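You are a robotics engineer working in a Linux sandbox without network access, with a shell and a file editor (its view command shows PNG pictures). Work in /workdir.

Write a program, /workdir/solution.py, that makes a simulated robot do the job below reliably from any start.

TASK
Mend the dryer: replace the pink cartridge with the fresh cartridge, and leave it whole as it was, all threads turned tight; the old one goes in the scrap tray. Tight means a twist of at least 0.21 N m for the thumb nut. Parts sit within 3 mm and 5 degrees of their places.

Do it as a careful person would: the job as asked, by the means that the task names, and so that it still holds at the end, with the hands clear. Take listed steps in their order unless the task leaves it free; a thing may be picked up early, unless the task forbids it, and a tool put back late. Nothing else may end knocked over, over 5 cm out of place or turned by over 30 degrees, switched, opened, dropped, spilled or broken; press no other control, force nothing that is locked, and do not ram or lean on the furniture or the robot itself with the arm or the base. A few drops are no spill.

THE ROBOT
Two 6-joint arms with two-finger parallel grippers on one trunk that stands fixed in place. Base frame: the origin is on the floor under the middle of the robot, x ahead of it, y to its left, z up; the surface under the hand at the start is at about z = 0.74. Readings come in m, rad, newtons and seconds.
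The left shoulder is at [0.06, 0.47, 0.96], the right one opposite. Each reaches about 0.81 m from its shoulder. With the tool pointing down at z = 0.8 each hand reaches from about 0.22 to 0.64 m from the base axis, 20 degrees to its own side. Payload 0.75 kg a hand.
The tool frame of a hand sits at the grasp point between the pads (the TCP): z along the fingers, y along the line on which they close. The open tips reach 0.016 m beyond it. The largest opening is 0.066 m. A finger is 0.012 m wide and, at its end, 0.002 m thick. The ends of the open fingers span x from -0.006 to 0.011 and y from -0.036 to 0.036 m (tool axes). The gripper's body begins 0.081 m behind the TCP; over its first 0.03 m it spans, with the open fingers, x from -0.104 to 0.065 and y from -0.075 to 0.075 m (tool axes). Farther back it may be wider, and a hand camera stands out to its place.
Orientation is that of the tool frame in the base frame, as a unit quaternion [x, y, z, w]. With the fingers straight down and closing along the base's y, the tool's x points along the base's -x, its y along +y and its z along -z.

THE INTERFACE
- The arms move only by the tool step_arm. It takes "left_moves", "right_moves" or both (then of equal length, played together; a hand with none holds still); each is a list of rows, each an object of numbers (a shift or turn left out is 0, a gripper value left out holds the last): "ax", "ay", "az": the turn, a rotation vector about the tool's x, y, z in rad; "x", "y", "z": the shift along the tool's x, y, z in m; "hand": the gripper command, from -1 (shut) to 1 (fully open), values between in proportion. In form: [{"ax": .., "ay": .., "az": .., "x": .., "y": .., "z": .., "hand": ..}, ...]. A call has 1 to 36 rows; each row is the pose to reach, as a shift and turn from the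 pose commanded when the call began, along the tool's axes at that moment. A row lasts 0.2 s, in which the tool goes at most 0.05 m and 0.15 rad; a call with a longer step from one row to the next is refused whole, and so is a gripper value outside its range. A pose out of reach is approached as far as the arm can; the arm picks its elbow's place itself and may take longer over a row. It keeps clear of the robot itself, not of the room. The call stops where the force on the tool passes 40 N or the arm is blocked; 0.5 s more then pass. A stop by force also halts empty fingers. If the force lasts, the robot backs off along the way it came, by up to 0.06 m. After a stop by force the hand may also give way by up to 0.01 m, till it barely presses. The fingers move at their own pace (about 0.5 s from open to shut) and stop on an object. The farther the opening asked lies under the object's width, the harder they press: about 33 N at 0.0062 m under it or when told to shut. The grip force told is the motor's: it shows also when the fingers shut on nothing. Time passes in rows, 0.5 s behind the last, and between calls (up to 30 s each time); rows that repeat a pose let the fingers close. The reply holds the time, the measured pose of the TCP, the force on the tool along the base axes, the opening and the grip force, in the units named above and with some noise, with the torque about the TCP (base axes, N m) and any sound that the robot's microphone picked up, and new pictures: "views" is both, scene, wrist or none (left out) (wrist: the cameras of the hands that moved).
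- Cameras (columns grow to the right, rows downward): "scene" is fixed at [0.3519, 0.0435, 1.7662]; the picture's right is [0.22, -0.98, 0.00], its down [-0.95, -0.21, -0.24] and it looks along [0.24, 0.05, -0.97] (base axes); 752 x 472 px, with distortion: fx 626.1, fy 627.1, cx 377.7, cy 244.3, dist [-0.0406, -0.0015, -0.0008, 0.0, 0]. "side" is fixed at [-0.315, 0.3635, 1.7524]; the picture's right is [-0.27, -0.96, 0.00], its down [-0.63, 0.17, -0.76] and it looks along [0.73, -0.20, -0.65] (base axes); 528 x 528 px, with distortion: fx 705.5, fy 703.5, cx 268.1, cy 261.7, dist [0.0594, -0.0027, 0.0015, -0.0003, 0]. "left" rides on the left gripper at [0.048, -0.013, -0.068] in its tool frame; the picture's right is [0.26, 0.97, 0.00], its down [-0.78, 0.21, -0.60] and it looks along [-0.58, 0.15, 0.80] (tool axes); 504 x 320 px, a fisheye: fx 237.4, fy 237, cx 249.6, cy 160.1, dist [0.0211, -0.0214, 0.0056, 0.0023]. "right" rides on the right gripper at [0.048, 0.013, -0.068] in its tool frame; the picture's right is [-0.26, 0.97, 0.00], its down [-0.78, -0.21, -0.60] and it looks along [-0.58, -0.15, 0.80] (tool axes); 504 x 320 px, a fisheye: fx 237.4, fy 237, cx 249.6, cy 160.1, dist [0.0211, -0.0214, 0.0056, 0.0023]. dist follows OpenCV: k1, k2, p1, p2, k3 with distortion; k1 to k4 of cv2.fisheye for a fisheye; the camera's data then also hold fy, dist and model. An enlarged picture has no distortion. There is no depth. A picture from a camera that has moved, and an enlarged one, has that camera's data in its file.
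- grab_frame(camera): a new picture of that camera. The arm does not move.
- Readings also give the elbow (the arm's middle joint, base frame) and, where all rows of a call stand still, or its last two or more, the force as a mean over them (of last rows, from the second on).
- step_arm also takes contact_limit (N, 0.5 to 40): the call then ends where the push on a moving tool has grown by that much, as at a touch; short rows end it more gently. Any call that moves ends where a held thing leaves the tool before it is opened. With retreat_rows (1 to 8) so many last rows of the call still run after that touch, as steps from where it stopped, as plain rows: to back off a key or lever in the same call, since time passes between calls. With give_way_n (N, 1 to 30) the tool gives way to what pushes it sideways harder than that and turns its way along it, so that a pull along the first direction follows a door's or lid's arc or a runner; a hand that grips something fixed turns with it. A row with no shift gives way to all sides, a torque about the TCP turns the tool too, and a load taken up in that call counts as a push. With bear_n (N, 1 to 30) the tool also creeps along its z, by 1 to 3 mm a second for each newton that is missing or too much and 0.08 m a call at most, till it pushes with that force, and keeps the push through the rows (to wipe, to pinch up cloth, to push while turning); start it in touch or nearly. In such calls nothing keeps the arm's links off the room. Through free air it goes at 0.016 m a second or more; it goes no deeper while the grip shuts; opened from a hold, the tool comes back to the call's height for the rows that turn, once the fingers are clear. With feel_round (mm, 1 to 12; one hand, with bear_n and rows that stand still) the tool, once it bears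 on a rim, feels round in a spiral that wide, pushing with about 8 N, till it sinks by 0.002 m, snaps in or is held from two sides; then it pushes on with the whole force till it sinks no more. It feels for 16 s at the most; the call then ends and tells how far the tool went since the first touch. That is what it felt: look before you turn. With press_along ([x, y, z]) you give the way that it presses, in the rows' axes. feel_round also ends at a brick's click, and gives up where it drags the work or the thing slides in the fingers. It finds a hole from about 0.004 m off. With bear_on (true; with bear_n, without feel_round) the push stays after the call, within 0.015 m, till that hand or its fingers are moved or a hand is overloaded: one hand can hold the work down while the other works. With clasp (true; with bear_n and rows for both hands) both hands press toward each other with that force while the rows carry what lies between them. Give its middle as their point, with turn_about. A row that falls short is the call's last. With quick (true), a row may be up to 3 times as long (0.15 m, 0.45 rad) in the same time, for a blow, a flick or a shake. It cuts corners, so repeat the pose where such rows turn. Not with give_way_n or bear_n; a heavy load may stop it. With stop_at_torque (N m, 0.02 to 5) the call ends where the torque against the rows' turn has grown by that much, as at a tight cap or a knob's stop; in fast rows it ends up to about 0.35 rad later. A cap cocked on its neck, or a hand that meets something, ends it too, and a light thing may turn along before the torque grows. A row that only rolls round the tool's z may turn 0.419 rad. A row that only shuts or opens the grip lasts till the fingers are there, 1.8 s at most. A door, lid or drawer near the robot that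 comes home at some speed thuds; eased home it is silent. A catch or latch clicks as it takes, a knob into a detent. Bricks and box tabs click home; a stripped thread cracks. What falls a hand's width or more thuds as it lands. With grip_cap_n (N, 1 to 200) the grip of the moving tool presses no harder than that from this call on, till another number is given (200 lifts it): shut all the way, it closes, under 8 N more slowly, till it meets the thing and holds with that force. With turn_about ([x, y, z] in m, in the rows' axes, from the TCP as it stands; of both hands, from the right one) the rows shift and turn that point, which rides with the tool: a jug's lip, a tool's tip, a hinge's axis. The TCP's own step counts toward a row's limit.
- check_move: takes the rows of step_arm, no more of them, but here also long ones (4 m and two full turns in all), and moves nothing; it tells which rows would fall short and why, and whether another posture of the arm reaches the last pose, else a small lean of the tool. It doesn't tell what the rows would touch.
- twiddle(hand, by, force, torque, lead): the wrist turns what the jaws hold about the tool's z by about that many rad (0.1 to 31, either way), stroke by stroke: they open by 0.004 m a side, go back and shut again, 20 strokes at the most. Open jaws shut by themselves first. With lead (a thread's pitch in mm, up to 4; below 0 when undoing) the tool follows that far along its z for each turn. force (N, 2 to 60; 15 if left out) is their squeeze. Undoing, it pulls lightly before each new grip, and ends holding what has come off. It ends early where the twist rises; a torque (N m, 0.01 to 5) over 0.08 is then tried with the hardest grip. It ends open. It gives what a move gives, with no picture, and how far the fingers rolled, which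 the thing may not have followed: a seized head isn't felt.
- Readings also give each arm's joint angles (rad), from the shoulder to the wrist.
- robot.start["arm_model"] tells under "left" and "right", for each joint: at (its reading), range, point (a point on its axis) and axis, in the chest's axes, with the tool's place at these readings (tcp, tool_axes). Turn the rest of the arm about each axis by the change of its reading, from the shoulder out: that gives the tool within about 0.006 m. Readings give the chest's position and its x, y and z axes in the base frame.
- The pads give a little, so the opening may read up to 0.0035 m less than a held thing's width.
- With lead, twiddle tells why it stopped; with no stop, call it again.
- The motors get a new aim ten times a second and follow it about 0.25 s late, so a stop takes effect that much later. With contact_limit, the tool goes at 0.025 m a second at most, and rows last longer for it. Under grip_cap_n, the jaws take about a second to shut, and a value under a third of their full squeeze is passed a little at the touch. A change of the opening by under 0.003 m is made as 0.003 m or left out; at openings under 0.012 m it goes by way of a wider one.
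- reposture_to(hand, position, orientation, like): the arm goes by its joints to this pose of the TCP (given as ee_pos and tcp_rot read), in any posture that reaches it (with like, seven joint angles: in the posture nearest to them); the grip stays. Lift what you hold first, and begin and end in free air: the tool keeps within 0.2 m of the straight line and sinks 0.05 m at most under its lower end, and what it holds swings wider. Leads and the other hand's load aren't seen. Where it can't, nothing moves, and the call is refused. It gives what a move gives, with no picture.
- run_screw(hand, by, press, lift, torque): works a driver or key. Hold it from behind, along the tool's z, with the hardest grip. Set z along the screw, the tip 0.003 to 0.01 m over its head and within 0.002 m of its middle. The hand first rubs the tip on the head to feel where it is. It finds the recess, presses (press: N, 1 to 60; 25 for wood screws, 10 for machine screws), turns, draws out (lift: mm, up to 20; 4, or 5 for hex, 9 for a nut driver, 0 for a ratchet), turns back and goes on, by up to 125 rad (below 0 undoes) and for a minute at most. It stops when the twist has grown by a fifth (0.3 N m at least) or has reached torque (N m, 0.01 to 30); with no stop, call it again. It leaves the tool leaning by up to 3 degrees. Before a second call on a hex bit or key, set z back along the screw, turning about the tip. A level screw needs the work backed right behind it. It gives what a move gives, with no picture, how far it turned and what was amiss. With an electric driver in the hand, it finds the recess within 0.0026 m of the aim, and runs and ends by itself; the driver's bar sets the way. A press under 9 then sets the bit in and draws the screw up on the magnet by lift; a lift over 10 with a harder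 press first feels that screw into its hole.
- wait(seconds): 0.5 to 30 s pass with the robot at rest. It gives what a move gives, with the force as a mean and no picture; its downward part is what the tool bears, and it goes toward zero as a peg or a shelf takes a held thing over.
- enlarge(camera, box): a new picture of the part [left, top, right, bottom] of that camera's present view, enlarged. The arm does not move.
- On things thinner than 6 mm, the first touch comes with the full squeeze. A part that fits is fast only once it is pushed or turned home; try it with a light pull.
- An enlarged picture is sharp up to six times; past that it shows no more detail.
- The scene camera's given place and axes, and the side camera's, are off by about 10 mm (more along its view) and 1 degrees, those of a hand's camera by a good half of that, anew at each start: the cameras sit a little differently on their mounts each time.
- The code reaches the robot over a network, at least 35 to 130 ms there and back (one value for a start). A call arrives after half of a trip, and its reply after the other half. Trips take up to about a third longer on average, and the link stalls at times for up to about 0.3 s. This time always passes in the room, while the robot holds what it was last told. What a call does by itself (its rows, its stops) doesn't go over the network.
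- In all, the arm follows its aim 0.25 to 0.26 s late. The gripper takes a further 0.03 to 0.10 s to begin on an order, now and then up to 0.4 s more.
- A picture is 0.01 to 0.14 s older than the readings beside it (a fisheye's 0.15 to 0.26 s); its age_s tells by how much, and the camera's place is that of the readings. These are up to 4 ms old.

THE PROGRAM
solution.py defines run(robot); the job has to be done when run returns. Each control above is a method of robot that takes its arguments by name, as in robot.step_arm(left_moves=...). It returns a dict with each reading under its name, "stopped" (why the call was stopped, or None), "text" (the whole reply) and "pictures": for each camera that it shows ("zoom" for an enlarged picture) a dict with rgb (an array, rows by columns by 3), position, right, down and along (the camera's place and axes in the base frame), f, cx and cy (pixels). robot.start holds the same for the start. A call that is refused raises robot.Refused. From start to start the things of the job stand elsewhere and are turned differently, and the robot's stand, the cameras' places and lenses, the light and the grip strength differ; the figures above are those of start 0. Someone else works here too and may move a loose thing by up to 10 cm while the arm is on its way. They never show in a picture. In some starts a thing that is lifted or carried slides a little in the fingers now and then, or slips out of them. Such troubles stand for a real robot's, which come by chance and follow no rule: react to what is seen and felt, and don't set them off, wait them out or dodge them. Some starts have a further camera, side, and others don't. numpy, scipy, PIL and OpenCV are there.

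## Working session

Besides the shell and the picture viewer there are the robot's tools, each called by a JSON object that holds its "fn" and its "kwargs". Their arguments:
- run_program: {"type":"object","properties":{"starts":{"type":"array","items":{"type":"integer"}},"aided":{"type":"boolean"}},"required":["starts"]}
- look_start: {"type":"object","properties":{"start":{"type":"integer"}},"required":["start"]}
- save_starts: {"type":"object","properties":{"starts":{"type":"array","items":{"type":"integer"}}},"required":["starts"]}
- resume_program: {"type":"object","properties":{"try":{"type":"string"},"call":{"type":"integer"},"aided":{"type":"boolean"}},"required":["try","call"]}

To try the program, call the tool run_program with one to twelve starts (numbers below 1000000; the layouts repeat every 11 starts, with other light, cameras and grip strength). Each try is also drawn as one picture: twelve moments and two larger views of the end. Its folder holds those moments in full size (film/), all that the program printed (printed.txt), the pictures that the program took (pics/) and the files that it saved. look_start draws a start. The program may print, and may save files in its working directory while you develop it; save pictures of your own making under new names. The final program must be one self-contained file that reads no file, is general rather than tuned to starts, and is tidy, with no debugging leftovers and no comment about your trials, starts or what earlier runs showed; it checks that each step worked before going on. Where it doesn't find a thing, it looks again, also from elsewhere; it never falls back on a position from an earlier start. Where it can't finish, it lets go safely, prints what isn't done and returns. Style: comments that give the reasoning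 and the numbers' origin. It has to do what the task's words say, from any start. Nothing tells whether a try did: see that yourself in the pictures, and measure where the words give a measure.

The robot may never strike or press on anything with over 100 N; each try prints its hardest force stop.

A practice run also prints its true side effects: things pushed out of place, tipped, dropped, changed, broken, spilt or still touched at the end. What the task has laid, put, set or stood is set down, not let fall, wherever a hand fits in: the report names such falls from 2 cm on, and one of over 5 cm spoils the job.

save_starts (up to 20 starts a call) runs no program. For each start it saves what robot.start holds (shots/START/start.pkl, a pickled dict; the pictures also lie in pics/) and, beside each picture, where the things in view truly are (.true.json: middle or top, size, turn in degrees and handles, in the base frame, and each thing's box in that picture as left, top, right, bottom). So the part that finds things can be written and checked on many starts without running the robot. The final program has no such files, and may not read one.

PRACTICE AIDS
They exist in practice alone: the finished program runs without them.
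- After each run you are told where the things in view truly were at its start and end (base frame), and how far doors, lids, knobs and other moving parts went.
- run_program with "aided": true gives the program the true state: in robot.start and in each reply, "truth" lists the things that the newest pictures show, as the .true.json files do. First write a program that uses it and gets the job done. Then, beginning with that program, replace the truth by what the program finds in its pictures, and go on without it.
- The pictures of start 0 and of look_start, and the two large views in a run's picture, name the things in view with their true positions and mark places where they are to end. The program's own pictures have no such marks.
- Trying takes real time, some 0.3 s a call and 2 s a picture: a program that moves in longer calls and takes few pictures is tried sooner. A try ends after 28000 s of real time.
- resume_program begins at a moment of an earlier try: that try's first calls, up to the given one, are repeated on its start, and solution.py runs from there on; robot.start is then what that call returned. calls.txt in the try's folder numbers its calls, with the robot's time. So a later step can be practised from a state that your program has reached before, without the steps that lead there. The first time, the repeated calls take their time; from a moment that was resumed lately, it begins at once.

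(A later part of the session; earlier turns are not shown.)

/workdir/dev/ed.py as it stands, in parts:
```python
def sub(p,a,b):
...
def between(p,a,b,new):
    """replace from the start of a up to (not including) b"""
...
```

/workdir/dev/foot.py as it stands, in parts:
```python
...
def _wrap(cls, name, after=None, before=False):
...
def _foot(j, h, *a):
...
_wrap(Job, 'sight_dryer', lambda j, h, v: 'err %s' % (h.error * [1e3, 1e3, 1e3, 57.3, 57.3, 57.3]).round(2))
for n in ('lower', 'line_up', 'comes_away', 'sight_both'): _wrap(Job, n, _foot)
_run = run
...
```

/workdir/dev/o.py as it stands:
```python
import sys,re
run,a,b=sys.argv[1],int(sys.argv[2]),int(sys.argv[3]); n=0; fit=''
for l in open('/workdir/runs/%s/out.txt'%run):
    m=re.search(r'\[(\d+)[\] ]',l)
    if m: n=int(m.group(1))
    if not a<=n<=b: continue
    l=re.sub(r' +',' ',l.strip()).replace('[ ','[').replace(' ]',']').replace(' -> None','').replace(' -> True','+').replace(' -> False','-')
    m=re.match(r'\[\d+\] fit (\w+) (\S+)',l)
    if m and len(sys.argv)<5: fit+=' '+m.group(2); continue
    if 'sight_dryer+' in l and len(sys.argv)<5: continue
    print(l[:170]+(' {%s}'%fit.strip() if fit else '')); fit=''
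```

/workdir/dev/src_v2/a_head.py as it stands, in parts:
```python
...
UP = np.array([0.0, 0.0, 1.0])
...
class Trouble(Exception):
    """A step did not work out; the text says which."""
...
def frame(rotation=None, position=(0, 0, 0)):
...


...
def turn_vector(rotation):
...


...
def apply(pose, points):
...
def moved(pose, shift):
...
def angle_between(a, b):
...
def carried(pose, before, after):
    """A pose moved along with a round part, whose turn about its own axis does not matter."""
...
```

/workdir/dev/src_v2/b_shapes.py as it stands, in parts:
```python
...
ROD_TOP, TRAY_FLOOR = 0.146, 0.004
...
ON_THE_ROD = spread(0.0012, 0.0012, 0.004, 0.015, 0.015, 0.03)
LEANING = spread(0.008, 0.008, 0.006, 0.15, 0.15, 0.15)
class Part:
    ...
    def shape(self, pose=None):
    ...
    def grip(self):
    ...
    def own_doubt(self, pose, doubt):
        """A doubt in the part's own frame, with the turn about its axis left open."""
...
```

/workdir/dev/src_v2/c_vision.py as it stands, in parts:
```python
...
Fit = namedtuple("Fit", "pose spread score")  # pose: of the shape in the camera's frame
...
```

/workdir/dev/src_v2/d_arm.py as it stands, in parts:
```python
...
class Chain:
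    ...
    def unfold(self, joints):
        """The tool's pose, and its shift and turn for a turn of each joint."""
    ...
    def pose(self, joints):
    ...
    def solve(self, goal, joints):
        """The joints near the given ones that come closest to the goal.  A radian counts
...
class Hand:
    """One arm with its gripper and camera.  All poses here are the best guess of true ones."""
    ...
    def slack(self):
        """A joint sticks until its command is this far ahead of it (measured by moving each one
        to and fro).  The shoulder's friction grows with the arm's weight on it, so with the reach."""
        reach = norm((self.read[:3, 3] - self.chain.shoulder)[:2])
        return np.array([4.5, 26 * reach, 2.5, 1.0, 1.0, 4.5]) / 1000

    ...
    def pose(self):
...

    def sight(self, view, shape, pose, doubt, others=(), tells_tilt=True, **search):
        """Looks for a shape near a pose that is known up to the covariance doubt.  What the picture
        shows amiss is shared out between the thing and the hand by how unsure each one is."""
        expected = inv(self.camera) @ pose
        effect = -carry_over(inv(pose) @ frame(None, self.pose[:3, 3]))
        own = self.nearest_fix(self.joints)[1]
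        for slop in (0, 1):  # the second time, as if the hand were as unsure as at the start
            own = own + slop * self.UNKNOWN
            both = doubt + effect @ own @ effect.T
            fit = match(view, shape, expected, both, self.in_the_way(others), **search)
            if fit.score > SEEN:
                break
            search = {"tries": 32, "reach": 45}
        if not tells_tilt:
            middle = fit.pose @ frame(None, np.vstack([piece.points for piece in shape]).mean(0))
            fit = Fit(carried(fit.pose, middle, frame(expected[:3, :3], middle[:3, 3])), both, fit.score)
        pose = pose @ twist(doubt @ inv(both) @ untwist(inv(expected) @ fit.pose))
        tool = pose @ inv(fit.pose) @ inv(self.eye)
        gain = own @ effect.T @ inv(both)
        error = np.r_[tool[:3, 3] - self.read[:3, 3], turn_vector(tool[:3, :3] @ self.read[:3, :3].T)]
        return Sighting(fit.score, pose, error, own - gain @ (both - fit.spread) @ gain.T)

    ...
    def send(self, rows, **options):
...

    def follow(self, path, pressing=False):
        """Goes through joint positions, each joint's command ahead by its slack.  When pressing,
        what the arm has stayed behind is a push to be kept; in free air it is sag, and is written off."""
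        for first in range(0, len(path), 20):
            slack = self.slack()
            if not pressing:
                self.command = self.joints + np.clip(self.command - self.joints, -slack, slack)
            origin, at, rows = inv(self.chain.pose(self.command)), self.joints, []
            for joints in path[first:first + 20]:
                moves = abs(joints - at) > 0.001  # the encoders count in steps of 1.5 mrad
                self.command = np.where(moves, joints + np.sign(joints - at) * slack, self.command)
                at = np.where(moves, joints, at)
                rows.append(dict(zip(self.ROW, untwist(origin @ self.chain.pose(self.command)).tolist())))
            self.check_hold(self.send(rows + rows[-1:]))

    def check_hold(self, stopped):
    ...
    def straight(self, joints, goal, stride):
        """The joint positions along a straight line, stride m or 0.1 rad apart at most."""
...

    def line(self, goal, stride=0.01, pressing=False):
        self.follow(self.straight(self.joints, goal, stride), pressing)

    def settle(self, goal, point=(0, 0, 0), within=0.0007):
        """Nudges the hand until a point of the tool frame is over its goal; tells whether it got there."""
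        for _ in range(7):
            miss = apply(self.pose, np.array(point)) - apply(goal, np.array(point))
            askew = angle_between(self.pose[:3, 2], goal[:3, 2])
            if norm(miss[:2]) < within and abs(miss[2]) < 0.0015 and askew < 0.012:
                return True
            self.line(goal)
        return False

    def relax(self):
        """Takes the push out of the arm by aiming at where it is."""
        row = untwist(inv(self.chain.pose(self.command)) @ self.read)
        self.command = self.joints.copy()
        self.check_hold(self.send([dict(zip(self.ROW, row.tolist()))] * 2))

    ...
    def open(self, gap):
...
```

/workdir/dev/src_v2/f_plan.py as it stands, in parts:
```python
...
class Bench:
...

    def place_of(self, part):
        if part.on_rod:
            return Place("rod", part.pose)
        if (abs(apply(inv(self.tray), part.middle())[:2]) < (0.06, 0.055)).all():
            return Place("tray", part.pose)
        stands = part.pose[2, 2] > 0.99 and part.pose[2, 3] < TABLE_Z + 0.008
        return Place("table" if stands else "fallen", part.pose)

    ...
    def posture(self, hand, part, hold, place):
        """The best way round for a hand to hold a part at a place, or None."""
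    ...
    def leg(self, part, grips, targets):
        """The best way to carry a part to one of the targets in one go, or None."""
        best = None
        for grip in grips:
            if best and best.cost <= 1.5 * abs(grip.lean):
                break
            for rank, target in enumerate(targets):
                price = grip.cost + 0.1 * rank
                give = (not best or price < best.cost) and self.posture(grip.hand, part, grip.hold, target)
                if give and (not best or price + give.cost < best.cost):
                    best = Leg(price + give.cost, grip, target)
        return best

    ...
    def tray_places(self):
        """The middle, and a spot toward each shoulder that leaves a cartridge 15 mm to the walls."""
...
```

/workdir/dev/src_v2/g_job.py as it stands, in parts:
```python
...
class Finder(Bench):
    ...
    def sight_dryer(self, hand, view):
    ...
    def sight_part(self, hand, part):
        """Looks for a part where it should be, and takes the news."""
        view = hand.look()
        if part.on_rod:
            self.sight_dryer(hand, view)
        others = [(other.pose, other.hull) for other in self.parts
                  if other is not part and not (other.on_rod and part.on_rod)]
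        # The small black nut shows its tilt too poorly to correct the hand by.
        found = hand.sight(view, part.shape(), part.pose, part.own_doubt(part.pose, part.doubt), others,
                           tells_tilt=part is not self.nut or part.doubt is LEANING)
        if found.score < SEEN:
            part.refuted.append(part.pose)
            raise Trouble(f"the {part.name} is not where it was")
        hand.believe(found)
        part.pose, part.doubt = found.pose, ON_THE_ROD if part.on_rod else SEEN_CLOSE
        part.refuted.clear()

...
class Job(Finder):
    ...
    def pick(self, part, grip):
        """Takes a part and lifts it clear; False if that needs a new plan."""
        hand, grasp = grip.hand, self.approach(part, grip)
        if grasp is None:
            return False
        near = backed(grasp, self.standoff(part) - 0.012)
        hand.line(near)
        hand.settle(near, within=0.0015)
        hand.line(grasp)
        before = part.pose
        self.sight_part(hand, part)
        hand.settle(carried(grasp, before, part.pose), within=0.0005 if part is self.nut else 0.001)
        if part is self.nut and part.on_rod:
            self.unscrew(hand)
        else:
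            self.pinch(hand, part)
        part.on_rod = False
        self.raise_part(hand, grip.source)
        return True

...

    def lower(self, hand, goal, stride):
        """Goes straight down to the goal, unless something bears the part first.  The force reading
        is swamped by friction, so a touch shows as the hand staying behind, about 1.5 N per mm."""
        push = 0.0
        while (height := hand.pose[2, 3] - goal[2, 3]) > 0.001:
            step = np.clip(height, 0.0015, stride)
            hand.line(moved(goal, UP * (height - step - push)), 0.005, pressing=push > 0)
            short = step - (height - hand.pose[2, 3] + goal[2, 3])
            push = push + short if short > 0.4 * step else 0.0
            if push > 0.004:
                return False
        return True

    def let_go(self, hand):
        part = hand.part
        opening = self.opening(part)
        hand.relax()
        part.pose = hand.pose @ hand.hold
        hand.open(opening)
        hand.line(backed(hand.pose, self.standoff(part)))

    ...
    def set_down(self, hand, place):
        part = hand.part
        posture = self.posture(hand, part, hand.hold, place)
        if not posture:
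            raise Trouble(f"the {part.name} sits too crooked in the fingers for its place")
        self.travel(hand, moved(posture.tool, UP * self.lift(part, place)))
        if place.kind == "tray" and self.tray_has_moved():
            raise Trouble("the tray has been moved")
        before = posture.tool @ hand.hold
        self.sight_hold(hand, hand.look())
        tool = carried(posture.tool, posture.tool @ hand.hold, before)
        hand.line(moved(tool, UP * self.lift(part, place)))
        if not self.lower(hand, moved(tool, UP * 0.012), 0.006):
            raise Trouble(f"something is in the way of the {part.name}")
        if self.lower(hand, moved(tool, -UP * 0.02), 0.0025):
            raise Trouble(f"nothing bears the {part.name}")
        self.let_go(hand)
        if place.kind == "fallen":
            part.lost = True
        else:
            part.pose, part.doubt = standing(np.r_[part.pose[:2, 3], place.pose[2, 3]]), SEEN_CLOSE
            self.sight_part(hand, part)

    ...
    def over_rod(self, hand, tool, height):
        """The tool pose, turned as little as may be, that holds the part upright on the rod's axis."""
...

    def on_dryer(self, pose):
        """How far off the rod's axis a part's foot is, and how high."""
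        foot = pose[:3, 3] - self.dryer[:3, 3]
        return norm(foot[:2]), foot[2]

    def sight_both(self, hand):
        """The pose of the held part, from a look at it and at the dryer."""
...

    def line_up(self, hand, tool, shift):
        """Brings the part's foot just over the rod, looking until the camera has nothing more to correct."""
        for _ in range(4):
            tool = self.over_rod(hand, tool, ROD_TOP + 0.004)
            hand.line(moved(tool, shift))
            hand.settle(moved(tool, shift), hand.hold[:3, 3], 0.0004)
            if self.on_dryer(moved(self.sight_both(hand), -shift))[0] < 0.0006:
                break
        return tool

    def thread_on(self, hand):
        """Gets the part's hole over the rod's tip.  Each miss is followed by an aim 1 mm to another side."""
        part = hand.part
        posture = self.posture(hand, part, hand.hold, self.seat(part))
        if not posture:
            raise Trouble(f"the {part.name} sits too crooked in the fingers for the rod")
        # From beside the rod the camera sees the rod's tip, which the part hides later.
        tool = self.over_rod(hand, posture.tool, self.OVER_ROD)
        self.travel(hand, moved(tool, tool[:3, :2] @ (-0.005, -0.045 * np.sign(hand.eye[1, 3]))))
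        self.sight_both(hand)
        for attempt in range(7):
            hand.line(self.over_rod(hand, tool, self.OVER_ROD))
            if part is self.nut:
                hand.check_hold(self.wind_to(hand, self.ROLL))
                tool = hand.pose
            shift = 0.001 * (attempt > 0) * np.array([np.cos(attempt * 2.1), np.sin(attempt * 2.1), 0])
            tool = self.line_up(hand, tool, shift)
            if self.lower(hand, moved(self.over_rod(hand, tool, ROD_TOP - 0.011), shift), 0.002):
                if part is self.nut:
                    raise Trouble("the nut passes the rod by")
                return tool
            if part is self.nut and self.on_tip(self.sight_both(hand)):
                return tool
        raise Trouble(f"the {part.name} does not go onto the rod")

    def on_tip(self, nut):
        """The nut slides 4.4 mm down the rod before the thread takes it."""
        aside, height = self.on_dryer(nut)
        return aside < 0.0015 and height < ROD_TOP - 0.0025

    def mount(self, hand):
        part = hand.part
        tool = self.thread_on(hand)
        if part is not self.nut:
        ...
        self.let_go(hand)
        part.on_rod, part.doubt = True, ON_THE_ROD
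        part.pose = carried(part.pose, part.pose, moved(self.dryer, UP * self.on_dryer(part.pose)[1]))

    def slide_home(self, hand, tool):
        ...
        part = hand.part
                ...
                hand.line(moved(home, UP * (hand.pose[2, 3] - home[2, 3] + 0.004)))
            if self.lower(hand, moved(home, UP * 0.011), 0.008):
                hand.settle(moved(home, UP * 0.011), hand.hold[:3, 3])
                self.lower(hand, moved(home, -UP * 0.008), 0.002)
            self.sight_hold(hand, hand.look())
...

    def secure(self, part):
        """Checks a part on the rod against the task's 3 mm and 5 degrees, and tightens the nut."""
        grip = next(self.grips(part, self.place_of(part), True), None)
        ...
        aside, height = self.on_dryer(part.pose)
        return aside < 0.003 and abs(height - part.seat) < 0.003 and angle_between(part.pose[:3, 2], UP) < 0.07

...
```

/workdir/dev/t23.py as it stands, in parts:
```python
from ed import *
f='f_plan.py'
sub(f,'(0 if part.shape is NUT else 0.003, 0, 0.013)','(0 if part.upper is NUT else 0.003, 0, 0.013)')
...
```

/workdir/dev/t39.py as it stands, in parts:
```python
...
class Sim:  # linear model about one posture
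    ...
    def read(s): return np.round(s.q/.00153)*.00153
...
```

```bash
cd /workdir/dev && cat > p40.py <<'EOF'
from ed import *
sub('d_arm.py', "np.array([4.5, 26 * reach, 2.5, 1.0, 1.0, 4.5]) / 1000", "np.array([4.0, 24 * reach, 7.0, 2.0, 3.0, 4.5]) / 1000")
between('d_arm.py', "    def settle(self", "    def relax(self", '''    def creep(self, shift, point, pressing=False):
        """Shifts a point of the tool frame by a few mm.  A turn of the aim comes out some 3 mrad wrong,
        which is 1 mm at the finger tips.  So the aim is only shifted, as far as it takes to drag
        the joints through their slack and along."""
        slack = self.slack()
        ahead = np.clip(self.command - self.joints, -slack, slack)
        if not pressing:  # in free air, a longer lead is more likely misjudged than real
            self.command += 0.3 * (self.joints + ahead - self.command)
        aim, slopes = self.chain.unfold(self.command)
        per_shift = np.linalg.pinv(slopes)[:, :3]
        effect = slopes[:3] + np.cross(slopes[3:].T, aim[:3, :3] @ point).T
        step = np.zeros(3)
        for _ in range(200):
            pull = ahead + per_shift @ step
            step += 0.2 * (shift - effect @ (pull - np.clip(pull, -slack, slack)))
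        self.command = self.chain.solve(moved(aim, step), self.command)
        self.check_hold(self.send([dict(zip(self.ROW, (step @ aim[:3, :3]).tolist()))] * 2))

    def miss(self, goal, point):
        return apply(goal, point) - apply(self.pose, point)

    def settle(self, goal, point=np.array([0, 0, 0.013]), within=0.0007):
        """Nudges the hand until a point of the tool frame, else the middle of the pads, is at its goal."""
        for attempt in range(7):
            miss, askew = self.miss(goal, point), norm(turn_vector(goal[:3, :3] @ self.pose[:3, :3].T))
            if norm(miss) > 0.006 or askew > (0.04 if attempt else 0.02):
                self.line(goal)
            elif norm(miss[:2]) > within or abs(miss[2]) > 0.0015:
                self.creep(miss, point)
            else:
                return

''')
between('d_arm.py', "    def follow(self, path, pressing=False):", "            origin, at, rows", '''    def follow(self, path):
        """Goes through joint positions, each joint's command ahead by its slack.  What the arm
        has stayed behind beyond that is sag, and is written off."""
        for first in range(0, len(path), 20):
            slack = self.slack()
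            self.command = self.joints + np.clip(self.command - self.joints, -slack, slack)
''')
sub('d_arm.py', '''    def line(self, goal, stride=0.01, pressing=False):
        self.follow(self.straight(self.joints, goal, stride), pressing)''', '''    def line(self, goal, stride=0.01):
        self.follow(self.straight(self.joints, goal, stride))''')
sub('d_arm.py', '''others=(), tells_tilt=True, **search):
        """Looks for a shape near a pose that is known up to the covariance doubt.  What the picture
        shows amiss is shared out between the thing and the hand by how unsure each one is."""''',
'''others=(), anchor=None, **search):
        """Looks for a shape near a pose that is known up to the covariance doubt.  What the picture
        shows amiss is shared out between the thing and the hand by how unsure each one is.
        With an anchor, only the place of that point of the shape is trusted, not its tilt."""''')
sub('d_arm.py', '''        if not tells_tilt:
            middle = fit.pose @ frame(None, np.vstack([piece.points for piece in shape]).mean(0))
            fit = Fit(carried(fit.pose, middle, frame(expected[:3, :3], middle[:3, 3])), both, fit.score)''',
'''        if anchor is not None:
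            there = fit.pose @ frame(None, anchor)
            fit = Fit(carried(fit.pose, there, frame(expected[:3, :3], there[:3, 3])), both, fit.score)''')
sub('g_job.py', '''        if part.on_rod:
            self.sight_dryer(hand, view)
''', '''        if part.on_rod:
            self.sight_dryer(hand, view)
            part.pose = carried(part.pose, part.pose, moved(self.dryer, UP * self.on_dryer(part.pose)[1]))
''')
sub('g_job.py', '''        # The small black nut shows its tilt too poorly to correct the hand by.
        found = hand.sight(view, part.shape(), part.pose, part.own_doubt(part.pose, part.doubt), others,
                           tells_tilt=part is not self.nut or part.doubt is LEANING)''',
'''        # The small black nut shows its tilt poorly, and on the dryer the base's rims pass for a part's foot.
        vague = part.on_rod or part is self.nut and part.doubt is not LEANING
        found = hand.sight(view, part.shape(), part.pose, part.own_doubt(part.pose, part.doubt), others,
                           anchor=UP * 0.8 * part.height if vague else None)''')
sub('g_job.py', '''    def on_dryer(self, pose):
        """How far off the rod's axis a part's foot is, and how high."""
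        foot = pose[:3, 3] - self.dryer[:3, 3]
        return norm(foot[:2]), foot[2]

''', '')
sub('f_plan.py', '''    def place_of(self, part):''', '''    def on_dryer(self, pose):
        """How far off the rod's axis a part's foot is, and how high."""
        foot = pose[:3, 3] - self.dryer[:3, 3]
        return norm(foot[:2]), foot[2]

    def place_of(self, part):''')
between('g_job.py', "    def lower(self, hand, goal, stride):", "    def let_go(", '''    def lower(self, hand, goal, stride):
        """Takes the part straight down to the tool's goal, unless something bears it first.  The force
        reading is swamped by friction, so a touch shows as the hand staying behind its aim, with about
        1 N per mm.  In free air, too, it sticks for a step or two, but not for four."""
        foot, heights, stuck = hand.hold[:3, 3], [hand.pose[2, 3]], False
        while (miss := hand.miss(goal, foot))[2] < -0.001:
            step = 0.002 if stuck else np.clip(-miss[2], 0.002, stride)
            hand.creep(np.r_[0.7 * miss[:2], -step], foot, stuck)  # a full correction would overshoot
            heights.append(hand.pose[2, 3])
            stuck = heights[-2] - heights[-1] < step / 2
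            if len(heights) > 4 and heights[-5] - heights[-1] < 0.0022:
                return False
        return True

''')
sub('g_job.py', "within=0.0005 if part is self.nut else 0.001)", "within=0.0006 if part is self.nut else 0.001)")
between('g_job.py', "    def line_up(self", "    def thread_on(", '''    def line_up(self, hand, tool, shift):
        """Brings the part's foot just over the rod, looking until the camera has nothing more to correct."""
        for _ in range(4):
            tool = self.over_rod(hand, tool, ROD_TOP + 0.006)
            hand.settle(moved(tool, shift), hand.hold[:3, 3], 0.001)
            believed = hand.pose @ hand.hold
            if norm((self.sight_both(hand) - believed)[:2, 3]) < 0.0005:
                break
        return tool

''')
sub('g_job.py', '''            if self.lower(hand, moved(self.over_rod(hand, tool, ROD_TOP - 0.011), shift), 0.002):
                if part is self.nut:
                    raise Trouble("the nut passes the rod by")
                return tool
            if part is self.nut and self.on_tip(self.sight_both(hand)):
                return tool
''', '''            if self.lower(hand, moved(self.over_rod(hand, tool, ROD_TOP - 0.011), shift), 0.002):
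                if part is self.nut:
                    raise Trouble("the nut passes the rod by")
                return tool
            if self.on_tip(self.sight_both(hand)):
                return tool
''')
sub('g_job.py', '''    def on_tip(self, nut):
        """The nut slides 4.4 mm down the rod before the thread takes it."""
        aside, height = self.on_dryer(nut)
        return aside < 0.0015 and height < ROD_TOP - 0.0025''', '''    def on_tip(self, pose):
        """Whether the rod's tip is in a part's hole.  The nut sinks 3 mm before the thread takes it;
        a part that has missed stays within 1 mm of the top."""
        aside, height = self.on_dryer(pose)
        return aside < 0.002 and height < ROD_TOP - 0.0015''')
sub('g_job.py', '''        part.on_rod, part.doubt = True, ON_THE_ROD
        part.pose = carried(part.pose, part.pose, moved(self.dryer, UP * self.on_dryer(part.pose)[1]))
''', '''        part.on_rod, part.doubt = True, ON_THE_ROD
        part.pose = moved(self.dryer, UP * self.on_dryer(part.pose)[1])
''')
sub('g_job.py', '''            part.pose = carried(part.pose, part.pose, moved(self.dryer, UP * self.on_dryer(part.pose)[1]))
        others''', '''            part.pose = moved(self.dryer, UP * self.on_dryer(part.pose)[1])
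        others''')
sub('g_job.py', '''"""Checks a part on the rod against the task's 3 mm and 5 degrees, and tightens the nut."""''',
 '''"""Checks a part on the rod against the task's 3 mm, and tightens the nut.  At that height
        a part lies flat on its seat: 5 degrees of tilt would lift its middle by more than 2 mm."""''')
sub('g_job.py', "return aside < 0.003 and abs(height - part.seat) < 0.003 and angle_between(part.pose[:3, 2], UP) < 0.07", "return aside < 0.003 and abs(height - part.seat) < 0.0025")
sub('g_job.py', '''        posture = self.posture(hand, part, hand.hold, place)
        if not posture:
            raise Trouble(f"the {part.name} sits too crooked in the fingers for its place")
''', '''        for place in [place] + self.tray_places() * (place.kind == "tray"):
            if posture := self.posture(hand, part, hand.hold, place):
                break
        else:
            raise Trouble(f"the {part.name} sits too crooked in the fingers for its place")
''')
sub('f_plan.py', "price = grip.cost + 0.1 * rank", "price = grip.cost + 0.5 * (rank > 0)")
sub('g_job.py', "hand.settle(moved(home, UP * 0.011), hand.hold[:3, 3])\n                ", "")
sub('g_job.py', "if self.lower(hand, moved(home, UP * 0.011), 0.008):", "if self.lower(hand, moved(home, UP * 0.014), 0.008):")
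s=open('/workdir/dev/foot.py').read()
s=s.replace("for n in ('lower', 'line_up', 'comes_away', 'sight_both'): _wrap(Job, n, _foot)", """STEPS = []
_creep = Hand.creep
def creep(self, shift, point, pressing=False):
    a = apply(self.pose, point); _creep(self, shift, point, pressing); d = apply(self.pose, point) - a
    STEPS.append((shift, d))
Hand.creep = creep
_lower = Job.lower
def lower(self, hand, goal, stride):
    STEPS.clear(); return _lower(self, hand, goal, stride)
Job.lower = lower
_wrap(Job, 'lower', lambda j, h, *a: _foot(j, h) + ' dz ' + ' '.join('%.1f' % (-d[2] * 1e3) for s, d in STEPS) + ' lat ' + ' '.join('%.1f' % (norm(s[:2]) / .7 * 1e3) for s, d in STEPS))
for n in ('line_up', 'comes_away', 'sight_both'): _wrap(Job, n, _foot)""")
open('/workdir/dev/foot.py','w').write(s)
EOF
python3 p40.py && sed -i 's/l\[:170\]/l[:230]/' o.py && ./mk.sh && grep -n "settle(" ../src/*.py
```

```text
../src/d_arm.py:253:    def settle(self, goal, point=np.array([0, 0, 0.013]), within=0.0007):
../src/g_job.py:229:        hand.settle(near, within=0.0015)
../src/g_job.py:233:        hand.settle(carried(grasp, before, part.pose), within=0.0006 if part is self.nut else 0.001)
../src/g_job.py:332:            hand.settle(moved(tool, shift), hand.hold[:3, 3], 0.001)
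../src/g_job.py:415:        hand.settle(moved(tool, self.dryer[:3, 3] + UP * (height + nominal_hold(self.nut, 0)[2, 3])))
```

{"fn": "run_program", "kwargs": {"starts": [3,7,8,9,10]}}

```text
start 3: the program ran to its end; ended at 680 s after 494 calls; force stops 0; side effects: none; picture: runs/025_start3/film.png
truly, at the start (base frame, m): fresh cartridge middle [0.384, 0.252, 0.777], turned -173.0 degrees; clear jacket middle [0.45, 0.334, 0.809], turned -45.0 degrees; dryer lid middle [0.45, 0.334, 0.862], turned -45.0 degrees; thumb nut middle [0.45, 0.334, 0.884], turned -45.0 degrees; pink cartridge middle [0.45, 0.334, 0.808], turned -45.0 degrees; gel tray top [0.346, 0.027, 0.744], turned -31.0 degrees; leaflet middle [0.581, 0.511, 0.873], turned -30.0 degrees
truly, at the end (base frame, m): fresh cartridge middle [0.451, 0.334, 0.808], turned -159.0 degrees; clear jacket middle [0.451, 0.334, 0.809], turned -117.0 degrees; dryer lid middle [0.451, 0.335, 0.862], turned -42.0 degrees; thumb nut middle [0.45, 0.334, 0.884], turned -136.0 degrees; pink cartridge middle [0.348, 0.037, 0.781], turned -82.0 degrees; gel tray top [0.346, 0.027, 0.744], turned -31.0 degrees; safety goggles middle [0.344, 0.836, 0.777], turned -30.0 degrees; leaflet middle [0.581, 0.511, 0.873], turned -30.0 degrees
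cpu 71

start 7: the program ran to its end; ended at 745 s after 523 calls; force stops 0; side effects: none; picture: runs/025_start7/film.png
truly, at the start (base frame, m): fresh cartridge middle [0.597, 0.191, 0.777], turned -87.0 degrees; clear jacket middle [0.556, 0.299, 0.809], turned -45.0 degrees; dryer lid middle [0.556, 0.299, 0.862], turned -45.0 degrees; thumb nut middle [0.556, 0.299, 0.884], turned -45.0 degrees; pink cartridge middle [0.556, 0.299, 0.808], turned -45.0 degrees; gel tray top [0.467, -0.019, 0.744], turned -71.0 degrees; scrap tray middle [0.467, -0.019, 0.757], turned -71.0 degrees
truly, at the end (base frame, m): fresh cartridge middle [0.557, 0.299, 0.808], turned -108.0 degrees; clear jacket middle [0.556, 0.299, 0.809], turned -48.0 degrees; dryer lid middle [0.557, 0.299, 0.862], turned -58.0 degrees; thumb nut middle [0.556, 0.299, 0.884], turned -126.0 degrees; pink cartridge middle [0.456, -0.013, 0.781], turned -77.0 degrees; gel tray top [0.467, -0.019, 0.744], turned -71.0 degrees; safety goggles middle [0.45, 0.801, 0.777], turned -30.0 degrees
cpu 83

start 8: the program ran to its end; ended at 764 s after 556 calls; force stops 0; side effects: none; picture: runs/025_start8/film.png
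truly, at the start (base frame, m): fresh cartridge middle [0.6, 0.137, 0.777], turned 135.0 degrees; clear jacket middle [0.521, 0.264, 0.809], turned -45.0 degrees; dryer lid middle [0.521, 0.264, 0.862], turned -45.0 degrees; thumb nut middle [0.521, 0.264, 0.884], turned -45.0 degrees; pink cartridge middle [0.521, 0.264, 0.808], turned -45.0 degrees; gel tray top [0.404, 0.055, 0.744], turned -47.0 degrees; scrap tray middle [0.404, 0.055, 0.757], turned -47.0 degrees
truly, at the end (base frame, m): fresh cartridge middle [0.522, 0.264, 0.808], turned 143.0 degrees; clear jacket middle [0.522, 0.263, 0.809], turned -46.0 degrees; dryer lid middle [0.522, 0.264, 0.862], turned -45.0 degrees; thumb nut middle [0.521, 0.264, 0.884], turned -128.0 degrees; pink cartridge middle [0.397, 0.053, 0.781], turned -72.0 degrees; gel tray top [0.405, 0.054, 0.744], turned -47.0 degrees; safety goggles middle [0.415, 0.766, 0.777], turned -30.0 degrees
cpu 80

start 9: the program ran to its end; ended at 755 s after 448 calls; force stops 0; side effects: none; picture: runs/025_start9/film.png
truly, at the start (base frame, m): fresh cartridge middle [0.525, 0.191, 0.777], turned 134.0 degrees; clear jacket middle [0.486, 0.299, 0.809], turned -45.0 degrees; dryer lid middle [0.486, 0.299, 0.862], turned -45.0 degrees; thumb nut middle [0.486, 0.299, 0.884], turned -45.0 degrees; pink cartridge middle [0.486, 0.299, 0.808], turned -45.0 degrees; gel tray top [0.437, -0.027, 0.744], turned -74.0 degrees; scrap tray middle [0.437, -0.027, 0.757], turned -74.0 degrees; leaflet middle [0.673, 0.457, 0.873], turned -41.0 degrees; safety goggles middle [0.38, 0.801, 0.777], turned -30.0 degrees
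truly, at the end (base frame, m): fresh cartridge middle [0.525, 0.191, 0.777], turned 134.0 degrees; clear jacket middle [0.337, 0.357, 0.785], turned -45.0 degrees; dryer lid middle [0.358, 0.237, 0.754], turned -72.0 degrees; thumb nut middle [0.442, 0.444, 0.748], turned 125.0 degrees; pink cartridge middle [0.486, 0.299, 0.808], turned -45.0 degrees; gel tray top [0.437, -0.027, 0.744], turned -74.0 degrees; leaflet middle [0.673, 0.457, 0.873], turned -41.0 degrees
Trying again: the jacket is not where it was
Trying again: no hand can take the jacket where it has to go
Trying again: the jacket is not where it was
Trying again: no hand can take the jacket where it has to go
Trying again: no hand can take the jacket where it has to go
Trying again: the jacket is not where it was
Trying again: no hand can take the jacket where it has to go
Not done: the jacket would not go to the table
cpu 359

start 10: the program ran to its end; ended at 782 s after 585 calls; force stops 0; side effects: none; picture: runs/025_start10/film.png
truly, at the start (base frame, m): fresh cartridge middle [0.641, 0.179, 0.777], turned 68.0 degrees; clear jacket middle [0.521, 0.264, 0.809], turned -45.0 degrees; dryer lid middle [0.521, 0.264, 0.862], turned -45.0 degrees; thumb nut middle [0.521, 0.264, 0.884], turned -45.0 degrees; pink cartridge middle [0.521, 0.264, 0.808], turned -45.0 degrees; gel tray top [0.381, 0.04, 0.744], turned -20.0 degrees; scrap tray middle [0.381, 0.04, 0.757], turned -20.0 degrees; leaflet middle [0.653, 0.459, 0.873], turned -56.0 degrees; safety goggles middle [0.415, 0.766, 0.777], turned -30.0 degrees
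truly, at the end (base frame, m): fresh cartridge middle [0.521, 0.263, 0.808], turned 100.0 degrees; clear jacket middle [0.522, 0.263, 0.809], turned -47.0 degrees; dryer lid middle [0.522, 0.264, 0.862], turned -82.0 degrees; thumb nut middle [0.521, 0.264, 0.884], turned -139.0 degrees; pink cartridge middle [0.385, 0.045, 0.781], turned -73.0 degrees; gel tray top [0.381, 0.04, 0.744], turned -20.0 degrees; safety goggles middle [0.415, 0.766, 0.777], turned -30.0 degrees; leaflet middle [0.653, 0.459, 0.873], turned -56.0 degrees
Trying again: the lid is not where it was
cpu 90
```

```bash
cd /workdir && python3 dev/o.py 025_start9 130 260 | cut -c1-200 | head -70
```

```text
[130] spot lid 0.16 [435. -419. 759.] tilt 142
[131] spot lid 0.11 [271. 987. 755.] tilt 137
[131] search rod [489. 299. 862.] tilt 0 (33s)
[131] plan -> Leg(1.89 left lean 0 table[360. 240. 740.]) (3s)
[131 t197] pick lid left lean 0
[134] sight_part lid [-0.6 -0.3 108.3] tilt 0.0 err [1.5 -2.4 -1.2 -5. -0.5 1.2] {0.72 0.48}
[142] sight_part lid [-0.5 -0.2 108.] tilt 0.0 err [1.6 -1.9 -0.9 -4.9 -0.5 1.6] {0.68 0.52}
[147] sight_hold+ pinch [2.6 -0. 11.7] tilt [-0.1 0.1] gap 25.4 {0.52}
[147 t256] set_down L table[360. 240. 740.]
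[150] sight_hold+ pinch [2.6 -0. 11.8] tilt [-0.2 0.] gap 25.4 {0.48}
[153] lower+ foot [-128.1 -59.7 11.4] tilt [-1. 0.3] dz 4.6 1.7 lat 1.7 1.1
[161] lower- foot [-126.3 -62.2 -0.8] tilt [-1.6 1.] dz 3.3 3.4 2.8 2.5 0.1 0.1 0.0 0.0 lat 0.8 1.2 1.2 0.8 0.6 2.5 3.4 3.5
[166] sight_part lid [-126.5 -62.2 -0.] tilt 0.0 err [1.9 -3.7 0.1 -4.3 0.5 1.5] {0.46}
[166 t278] bring jacket table
[166] plan -> Leg(1.81 left lean 0 table[340. 360. 740.])
[166 t278] pick jacket left lean 0
[170] sight_part jacket [0. -0. 23.8] tilt 0.0 err [0.6 -2. 0.2 -5. -0.6 1.8] {0.69 0.15 0.44}
[176] sight_part jacket [-0.8 -0.2 23.7] tilt 0.0 err [1.5 -1.9 -0.5 -4.8 -0.8 1.9] {0.69 0.54}
[181] sight_hold+ pinch [2.9 -0.1 15.8] tilt [0.7 -0.] gap 53.6 {0.48}
[184] sight_hold+ pinch [2.9 -0.1 15.8] tilt [0.7 -0.1] gap 53.6 {0.49}
[184 t305] set_down L table[340. 360. 740.]
[185] STOP stopped in row 11 (left hand): the held thing left the tool; the commanded pose is now the measured one
Trying again: the jacket slipped out
[185 t310] get_clear L jacket
[187 t313] get_clear R jacket
[187 t313] search jacket
[190] spot jacket -0.92 [493. 317. 764.] tilt 7
[191] spot jacket 0.13 [485. 302. 780.] tilt 1
[192] spot jacket 0.12 [502. 332. 765.] tilt 90
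[193] spot jacket 0.07 [459. 427. 770.] tilt 85
[194] spot jacket 0.19 [360. 230. 749.] tilt 5
[195] spot jacket 0.11 [369. 883. 770.] tilt 90
[196] spot jacket 0.11 [386. 885. 778.] tilt 90
[197] spot jacket 0.22 [375. 958. 747.] tilt 87
[198] spot jacket 0.14 [263. 950. 766.] tilt 87
[202] spot jacket -0.07 [497. 297. 786.] tilt 7
[203] spot jacket 0.12 [513. 332. 769.] tilt 95
[204] spot jacket 0.09 [387. 321. 770.] tilt 89
[205] spot jacket 0.17 [337. 242. 748.] tilt 89
[206] spot jacket 0.33 [613. 421. 741.] tilt 90
[207] spot jacket 0.04 [419. 645. 762.] tilt 90
[208] spot jacket 0.00 [922. 572. 785.] tilt 0
[209] spot jacket 0.17 [981. 97. 758.] tilt 89
[210] spot jacket 0.12 [1037. 149. 756.] tilt 90
[210] search fallen [591. 418. 780.] tilt 90 LEANING (26s)
Trying again: no hand can take the jacket where it has to go
[210 t337] get_clear L jacket
[210 t337] get_clear R jacket
[210 t337] search jacket
[213] spot jacket -0.89 [491. 317. 768.] tilt 7
[214] spot jacket 0.10 [533. 367. 772.] tilt 90
[215] spot jacket 0.20 [510. 315. 752.] tilt 87
[216] spot jacket 0.07 [461. 435. 785.] tilt 4
[217] spot jacket 0.22 [359. 230. 750.] tilt 5
[218] spot jacket 0.12 [356. 890. 786.] tilt 0
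[219] spot jacket 0.16 [374. 957. 757.] tilt 88
[220] spot jacket 0.27 [284. 962. 766.] tilt 99
[221] spot jacket 0.09 [427. -395. 802.] tilt 2
[225] spot jacket 0.03 [497. 297. 785.] tilt 5
[226] spot jacket 0.30 [607. 418. 758.] tilt 92
[227] spot jacket 0.12 [489. 333. 743.] tilt 89
[228] spot jacket 0.00 [804. 561. 785.] tilt 0
[229] spot jacket 0.03 [420. 648. 759.] tilt 90
[230] spot jacket 0.20 [337. 242. 751.] tilt 91
[231] spot jacket 0.00 [920. 574. 785.] tilt 0
[232] spot jacket 0.00 [953. 545. 785.] tilt 0
[233] spot jacket 0.12 [1020. 166. 767.] tilt 92
[233] search fallen [594. 416. 780.] tilt 90 LEANING (22s)
Trying again: no hand can take the jacket where it has to go
[233 t370] get_clear L jacket
```

```bash
cd /workdir && python3 dev/o.py 025_start9 100 131 | cut -c1-200; ls runs/025_start9/pics | sed -n 1,200p | awk 'NR>20 && NR<50' | tr '\n' ' '; sed -n 184,190p runs/025_start9/calls.txt | cut -c1-200; python3 - <<'EOF'
import pickle
log=pickle.load(open('/workdir/runs/025_start9/log.pkl','rb'))
for l in log[183:188]: print(l['n'], l['name'], l['rep']['text'][:900].replace('\n',' | '),'\n')
EOF
```

```text
[103] sight_part nut [-45.2 140.4 -0.] tilt 0.0 err [1.3 -2.6 -0.7 -4.9 -0.8 1.4] {0.64}
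[103 t165] bring lid table
[103] plan -> Leg(1.89 left lean 0 table[360. 240. 740.])
[103 t165] pick lid left lean 0
[107] sight_part lid [-0.1 -0. 108.3] tilt 0.0 err [1.3 -2.3 -1.1 -5. -0.5 1.1] {0.73 0.48}
[113] sight_part lid [-0.1 0.1 108.1] tilt 0.0 err [1.2 -2.3 -0.8 -4.9 -0.5 1.5] {0.68 0.50}
[118] STOP stopped in row 7 (left hand): the held thing left the tool; the commanded pose is now the measured one
Trying again: the lid slipped out
[118 t189] get_clear L lid
[120 t192] get_clear R lid
[120 t192] search lid
[123] spot lid 0.49 [488. 298. 863.] tilt 0
[124] spot lid 0.48 [504. 330. 776.] tilt 177
[125] spot lid 0.09 [438. 431. 754.] tilt 138
[126] spot lid 0.13 [360. 872. 760.] tilt 137
[127] spot lid 0.14 [355. 925. 760.] tilt 136
[128] spot lid 0.13 [376. 1013. 739.] tilt 131
[129] spot lid 0.14 [319. 972. 770.] tilt 131
[130] spot lid 0.16 [435. -419. 759.] tilt 142
[131] spot lid 0.11 [271. 987. 755.] tilt 137
[131] search rod [489. 299. 862.] tilt 0 (33s)
[131] plan -> Leg(1.89 left lean 0 table[360. 240. 740.]) (3s)
[131 t197] pick lid left lean 0
110_zoom.json 110_zoom.png 127_zoom.json 127_zoom.png 132_zoom.json 132_zoom.png 138_zoom.json 138_zoom.png 149_zoom.json 149_zoom.png 150_zoom.json 150_zoom.png 151_zoom.json 151_zoom.png 152_zoom.json 152_zoom.png 153_zoom.json 153_zoom.png 154_zoom.json 154_zoom.png 156_zoom.json 156_zoom.png 157_zoom.json 157_zoom.png 158_zoom.json 158_zoom.png 160_zoom.json 160_zoom.png 164_zoom.json 184 305.5 s enlarge
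185 309.9 s step_arm
186 311.1 s step_arm
187 312.9 s step_arm
188 316.8 s step_arm
189 316.9 s enlarge
190 318.2 s enlarge
183 wait clock: 305.4 | left_ee_pos: [0.4909, 0.2987, 0.983] | left_tcp_rot: [0.202, 0.978, 0.046, -0.025] | left_ft_force: [-7.3, 2.5, -3.7] | left_mean force: [-7.71, 3.48, -3.56] | left_ft_torque: [-0.1, -0.1, 0.07] | left_finger_gap: 0.0536 | left_gripper_force: 33.0 | left_joint angles: [0.414, 0.428, 0.0, 1.232, -0.08, 1.552, 0.009] | left_elbow: [0.223, 0.398, 1.208] | right_ee_pos: [0.3223, -0.3308, 1.0709] | right_tcp_rot: [-0.249, 0.969, 0.007, 0.006] | right_ft_force: [-0.8, 0.8, 0.0] | right_mean force: [0.13, -0.08, 0.08] | right_ft_torque: [0.02, 0.02, -0.01] | right_finger_gap: 0.0661 | right_gripper_force: 0.0 | right_joint angles: [0.48, -0.215, 0.0, 1.77, 0.01, 1.574, -0.023] | right_elbow: [0.055, -0.4732, 1.2659] | chest position: [-0.0001, -0.0001, 0.96] | chest axes: [[1.0, 0.0, 0.0], [0.0, 1.0, 0.0], [0.0, 0.0, 1.0]] 

184 enlarge 1.61 times; it has an f, cx and cy of its own 

185 step_arm clock: 309.9 | left_ee_pos: [0.344, 0.3627, 0.8693] | left_tcp_rot: [0.199, 0.979, 0.038, 0.001] | left_ft_force: [1.3, 0.2, -0.6] | left_ft_torque: [0.0, 0.03, -0.01] | left_finger_gap: 0.0 | left_gripper_force: 24.0 | left_joint angles: [0.412, 0.045, 0.0, 2.206, -0.096, 0.909, 0.07] | left_elbow: [0.127, 0.4411, 1.257] | right_ee_pos: [0.3223, -0.3308, 1.0709] | right_tcp_rot: [-0.249, 0.969, 0.007, 0.006] | right_ft_force: [0.2, -0.1, -0.7] | right_ft_torque: [-0.05, -0.01, 0.01] | right_finger_gap: 0.0661 | right_gripper_force: 0.0 | right_joint angles: [0.48, -0.215, 0.0, 1.77, 0.01, 1.574, -0.023] | right_elbow: [0.055, -0.4732, 1.2659] | left joints allow a turn about the tool's z of: [3.142, -2.967] | chest position: [-0.0001, -0.0001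, 0.96] | chest axes: [[1.0, 0.0, 0.0], [0.0, 1.0, 0.0], [0.0, 0.0, 1.0]] | heard: thud | stopped in row 11 (left hand): the held thing left the tool; the commanded pose is now the measured 

186 step_arm clock: 311.1 | left_ee_pos: [0.3439, 0.3626, 0.8693] | left_tcp_rot: [0.199, 0.979, 0.038, 0.001] | left_ft_force: [1.4, 0.5, -0.7] | left_mean force: [0.61, -0.03, -0.6] | left_ft_torque: [-0.03, 0.07, -0.04] | left_finger_gap: 0.0659 | left_gripper_force: 0.0 | left_joint angles: [0.412, 0.045, 0.0, 2.206, -0.094, 0.909, 0.07] | left_elbow: [0.127, 0.4411, 1.257] | right_ee_pos: [0.3223, -0.3308, 1.0709] | right_tcp_rot: [-0.249, 0.969, 0.007, 0.006] | right_ft_force: [0.2, 0.1, -1.2] | right_mean force: [-0.25, -0.02, 0.14] | right_ft_torque: [0.0, 0.0, 0.02] | right_finger_gap: 0.0661 | right_gripper_force: 0.0 | right_joint angles: [0.48, -0.215, 0.0, 1.77, 0.01, 1.574, -0.023] | right_elbow: [0.055, -0.4732, 1.2659] | left joints allow a turn about the tool's z of: [3.142, -2.967] | chest position: [-0.0001, -0.0001, 0.96] | chest axes: [[1.0, 0.0, 0.0], [0.0, 1.0, 0.0], [0.0, 0.0, 1.0]] 

187 step_arm clock: 312.9 | left_ee_pos: [0.3419, 0.3622, 0.9093] | left_tcp_rot: [0.199, 0.979, 0.037, -0.003] | left_ft_force: [-1.0, 0.3, -5.4] | left_ft_torque: [-0.01, -0.12, 0.0] | left_finger_gap: 0.0659 | left_gripper_force: 0.0 | left_joint angles: [0.412, -0.037, 0.0, 2.147, -0.082, 1.058, 0.052] | left_elbow: [0.1041, 0.4511, 1.2621] | right_ee_pos: [0.3223, -0.3307, 1.0709] | right_tcp_rot: [-0.249, 0.969, 0.007, 0.006] | right_ft_force: [-0.3, 0.1, 0.6] | right_ft_torque: [0.03, 0.0, 0.01] | right_finger_gap: 0.0661 | right_gripper_force: 0.2 | right_joint angles: [0.48, -0.215, 0.0, 1.77, 0.01, 1.574, -0.023] | right_elbow: [0.055, -0.4732, 1.2659] | left joints allow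 a turn about the tool's z of: [2.967, -2.967] | chest position: [-0.0001, -0.0001, 0.96] | chest axes: [[1.0, 0.0, 0.0], [0.0, 1.0, 0.0], [0.0, 0.0, 1.0]] 
```

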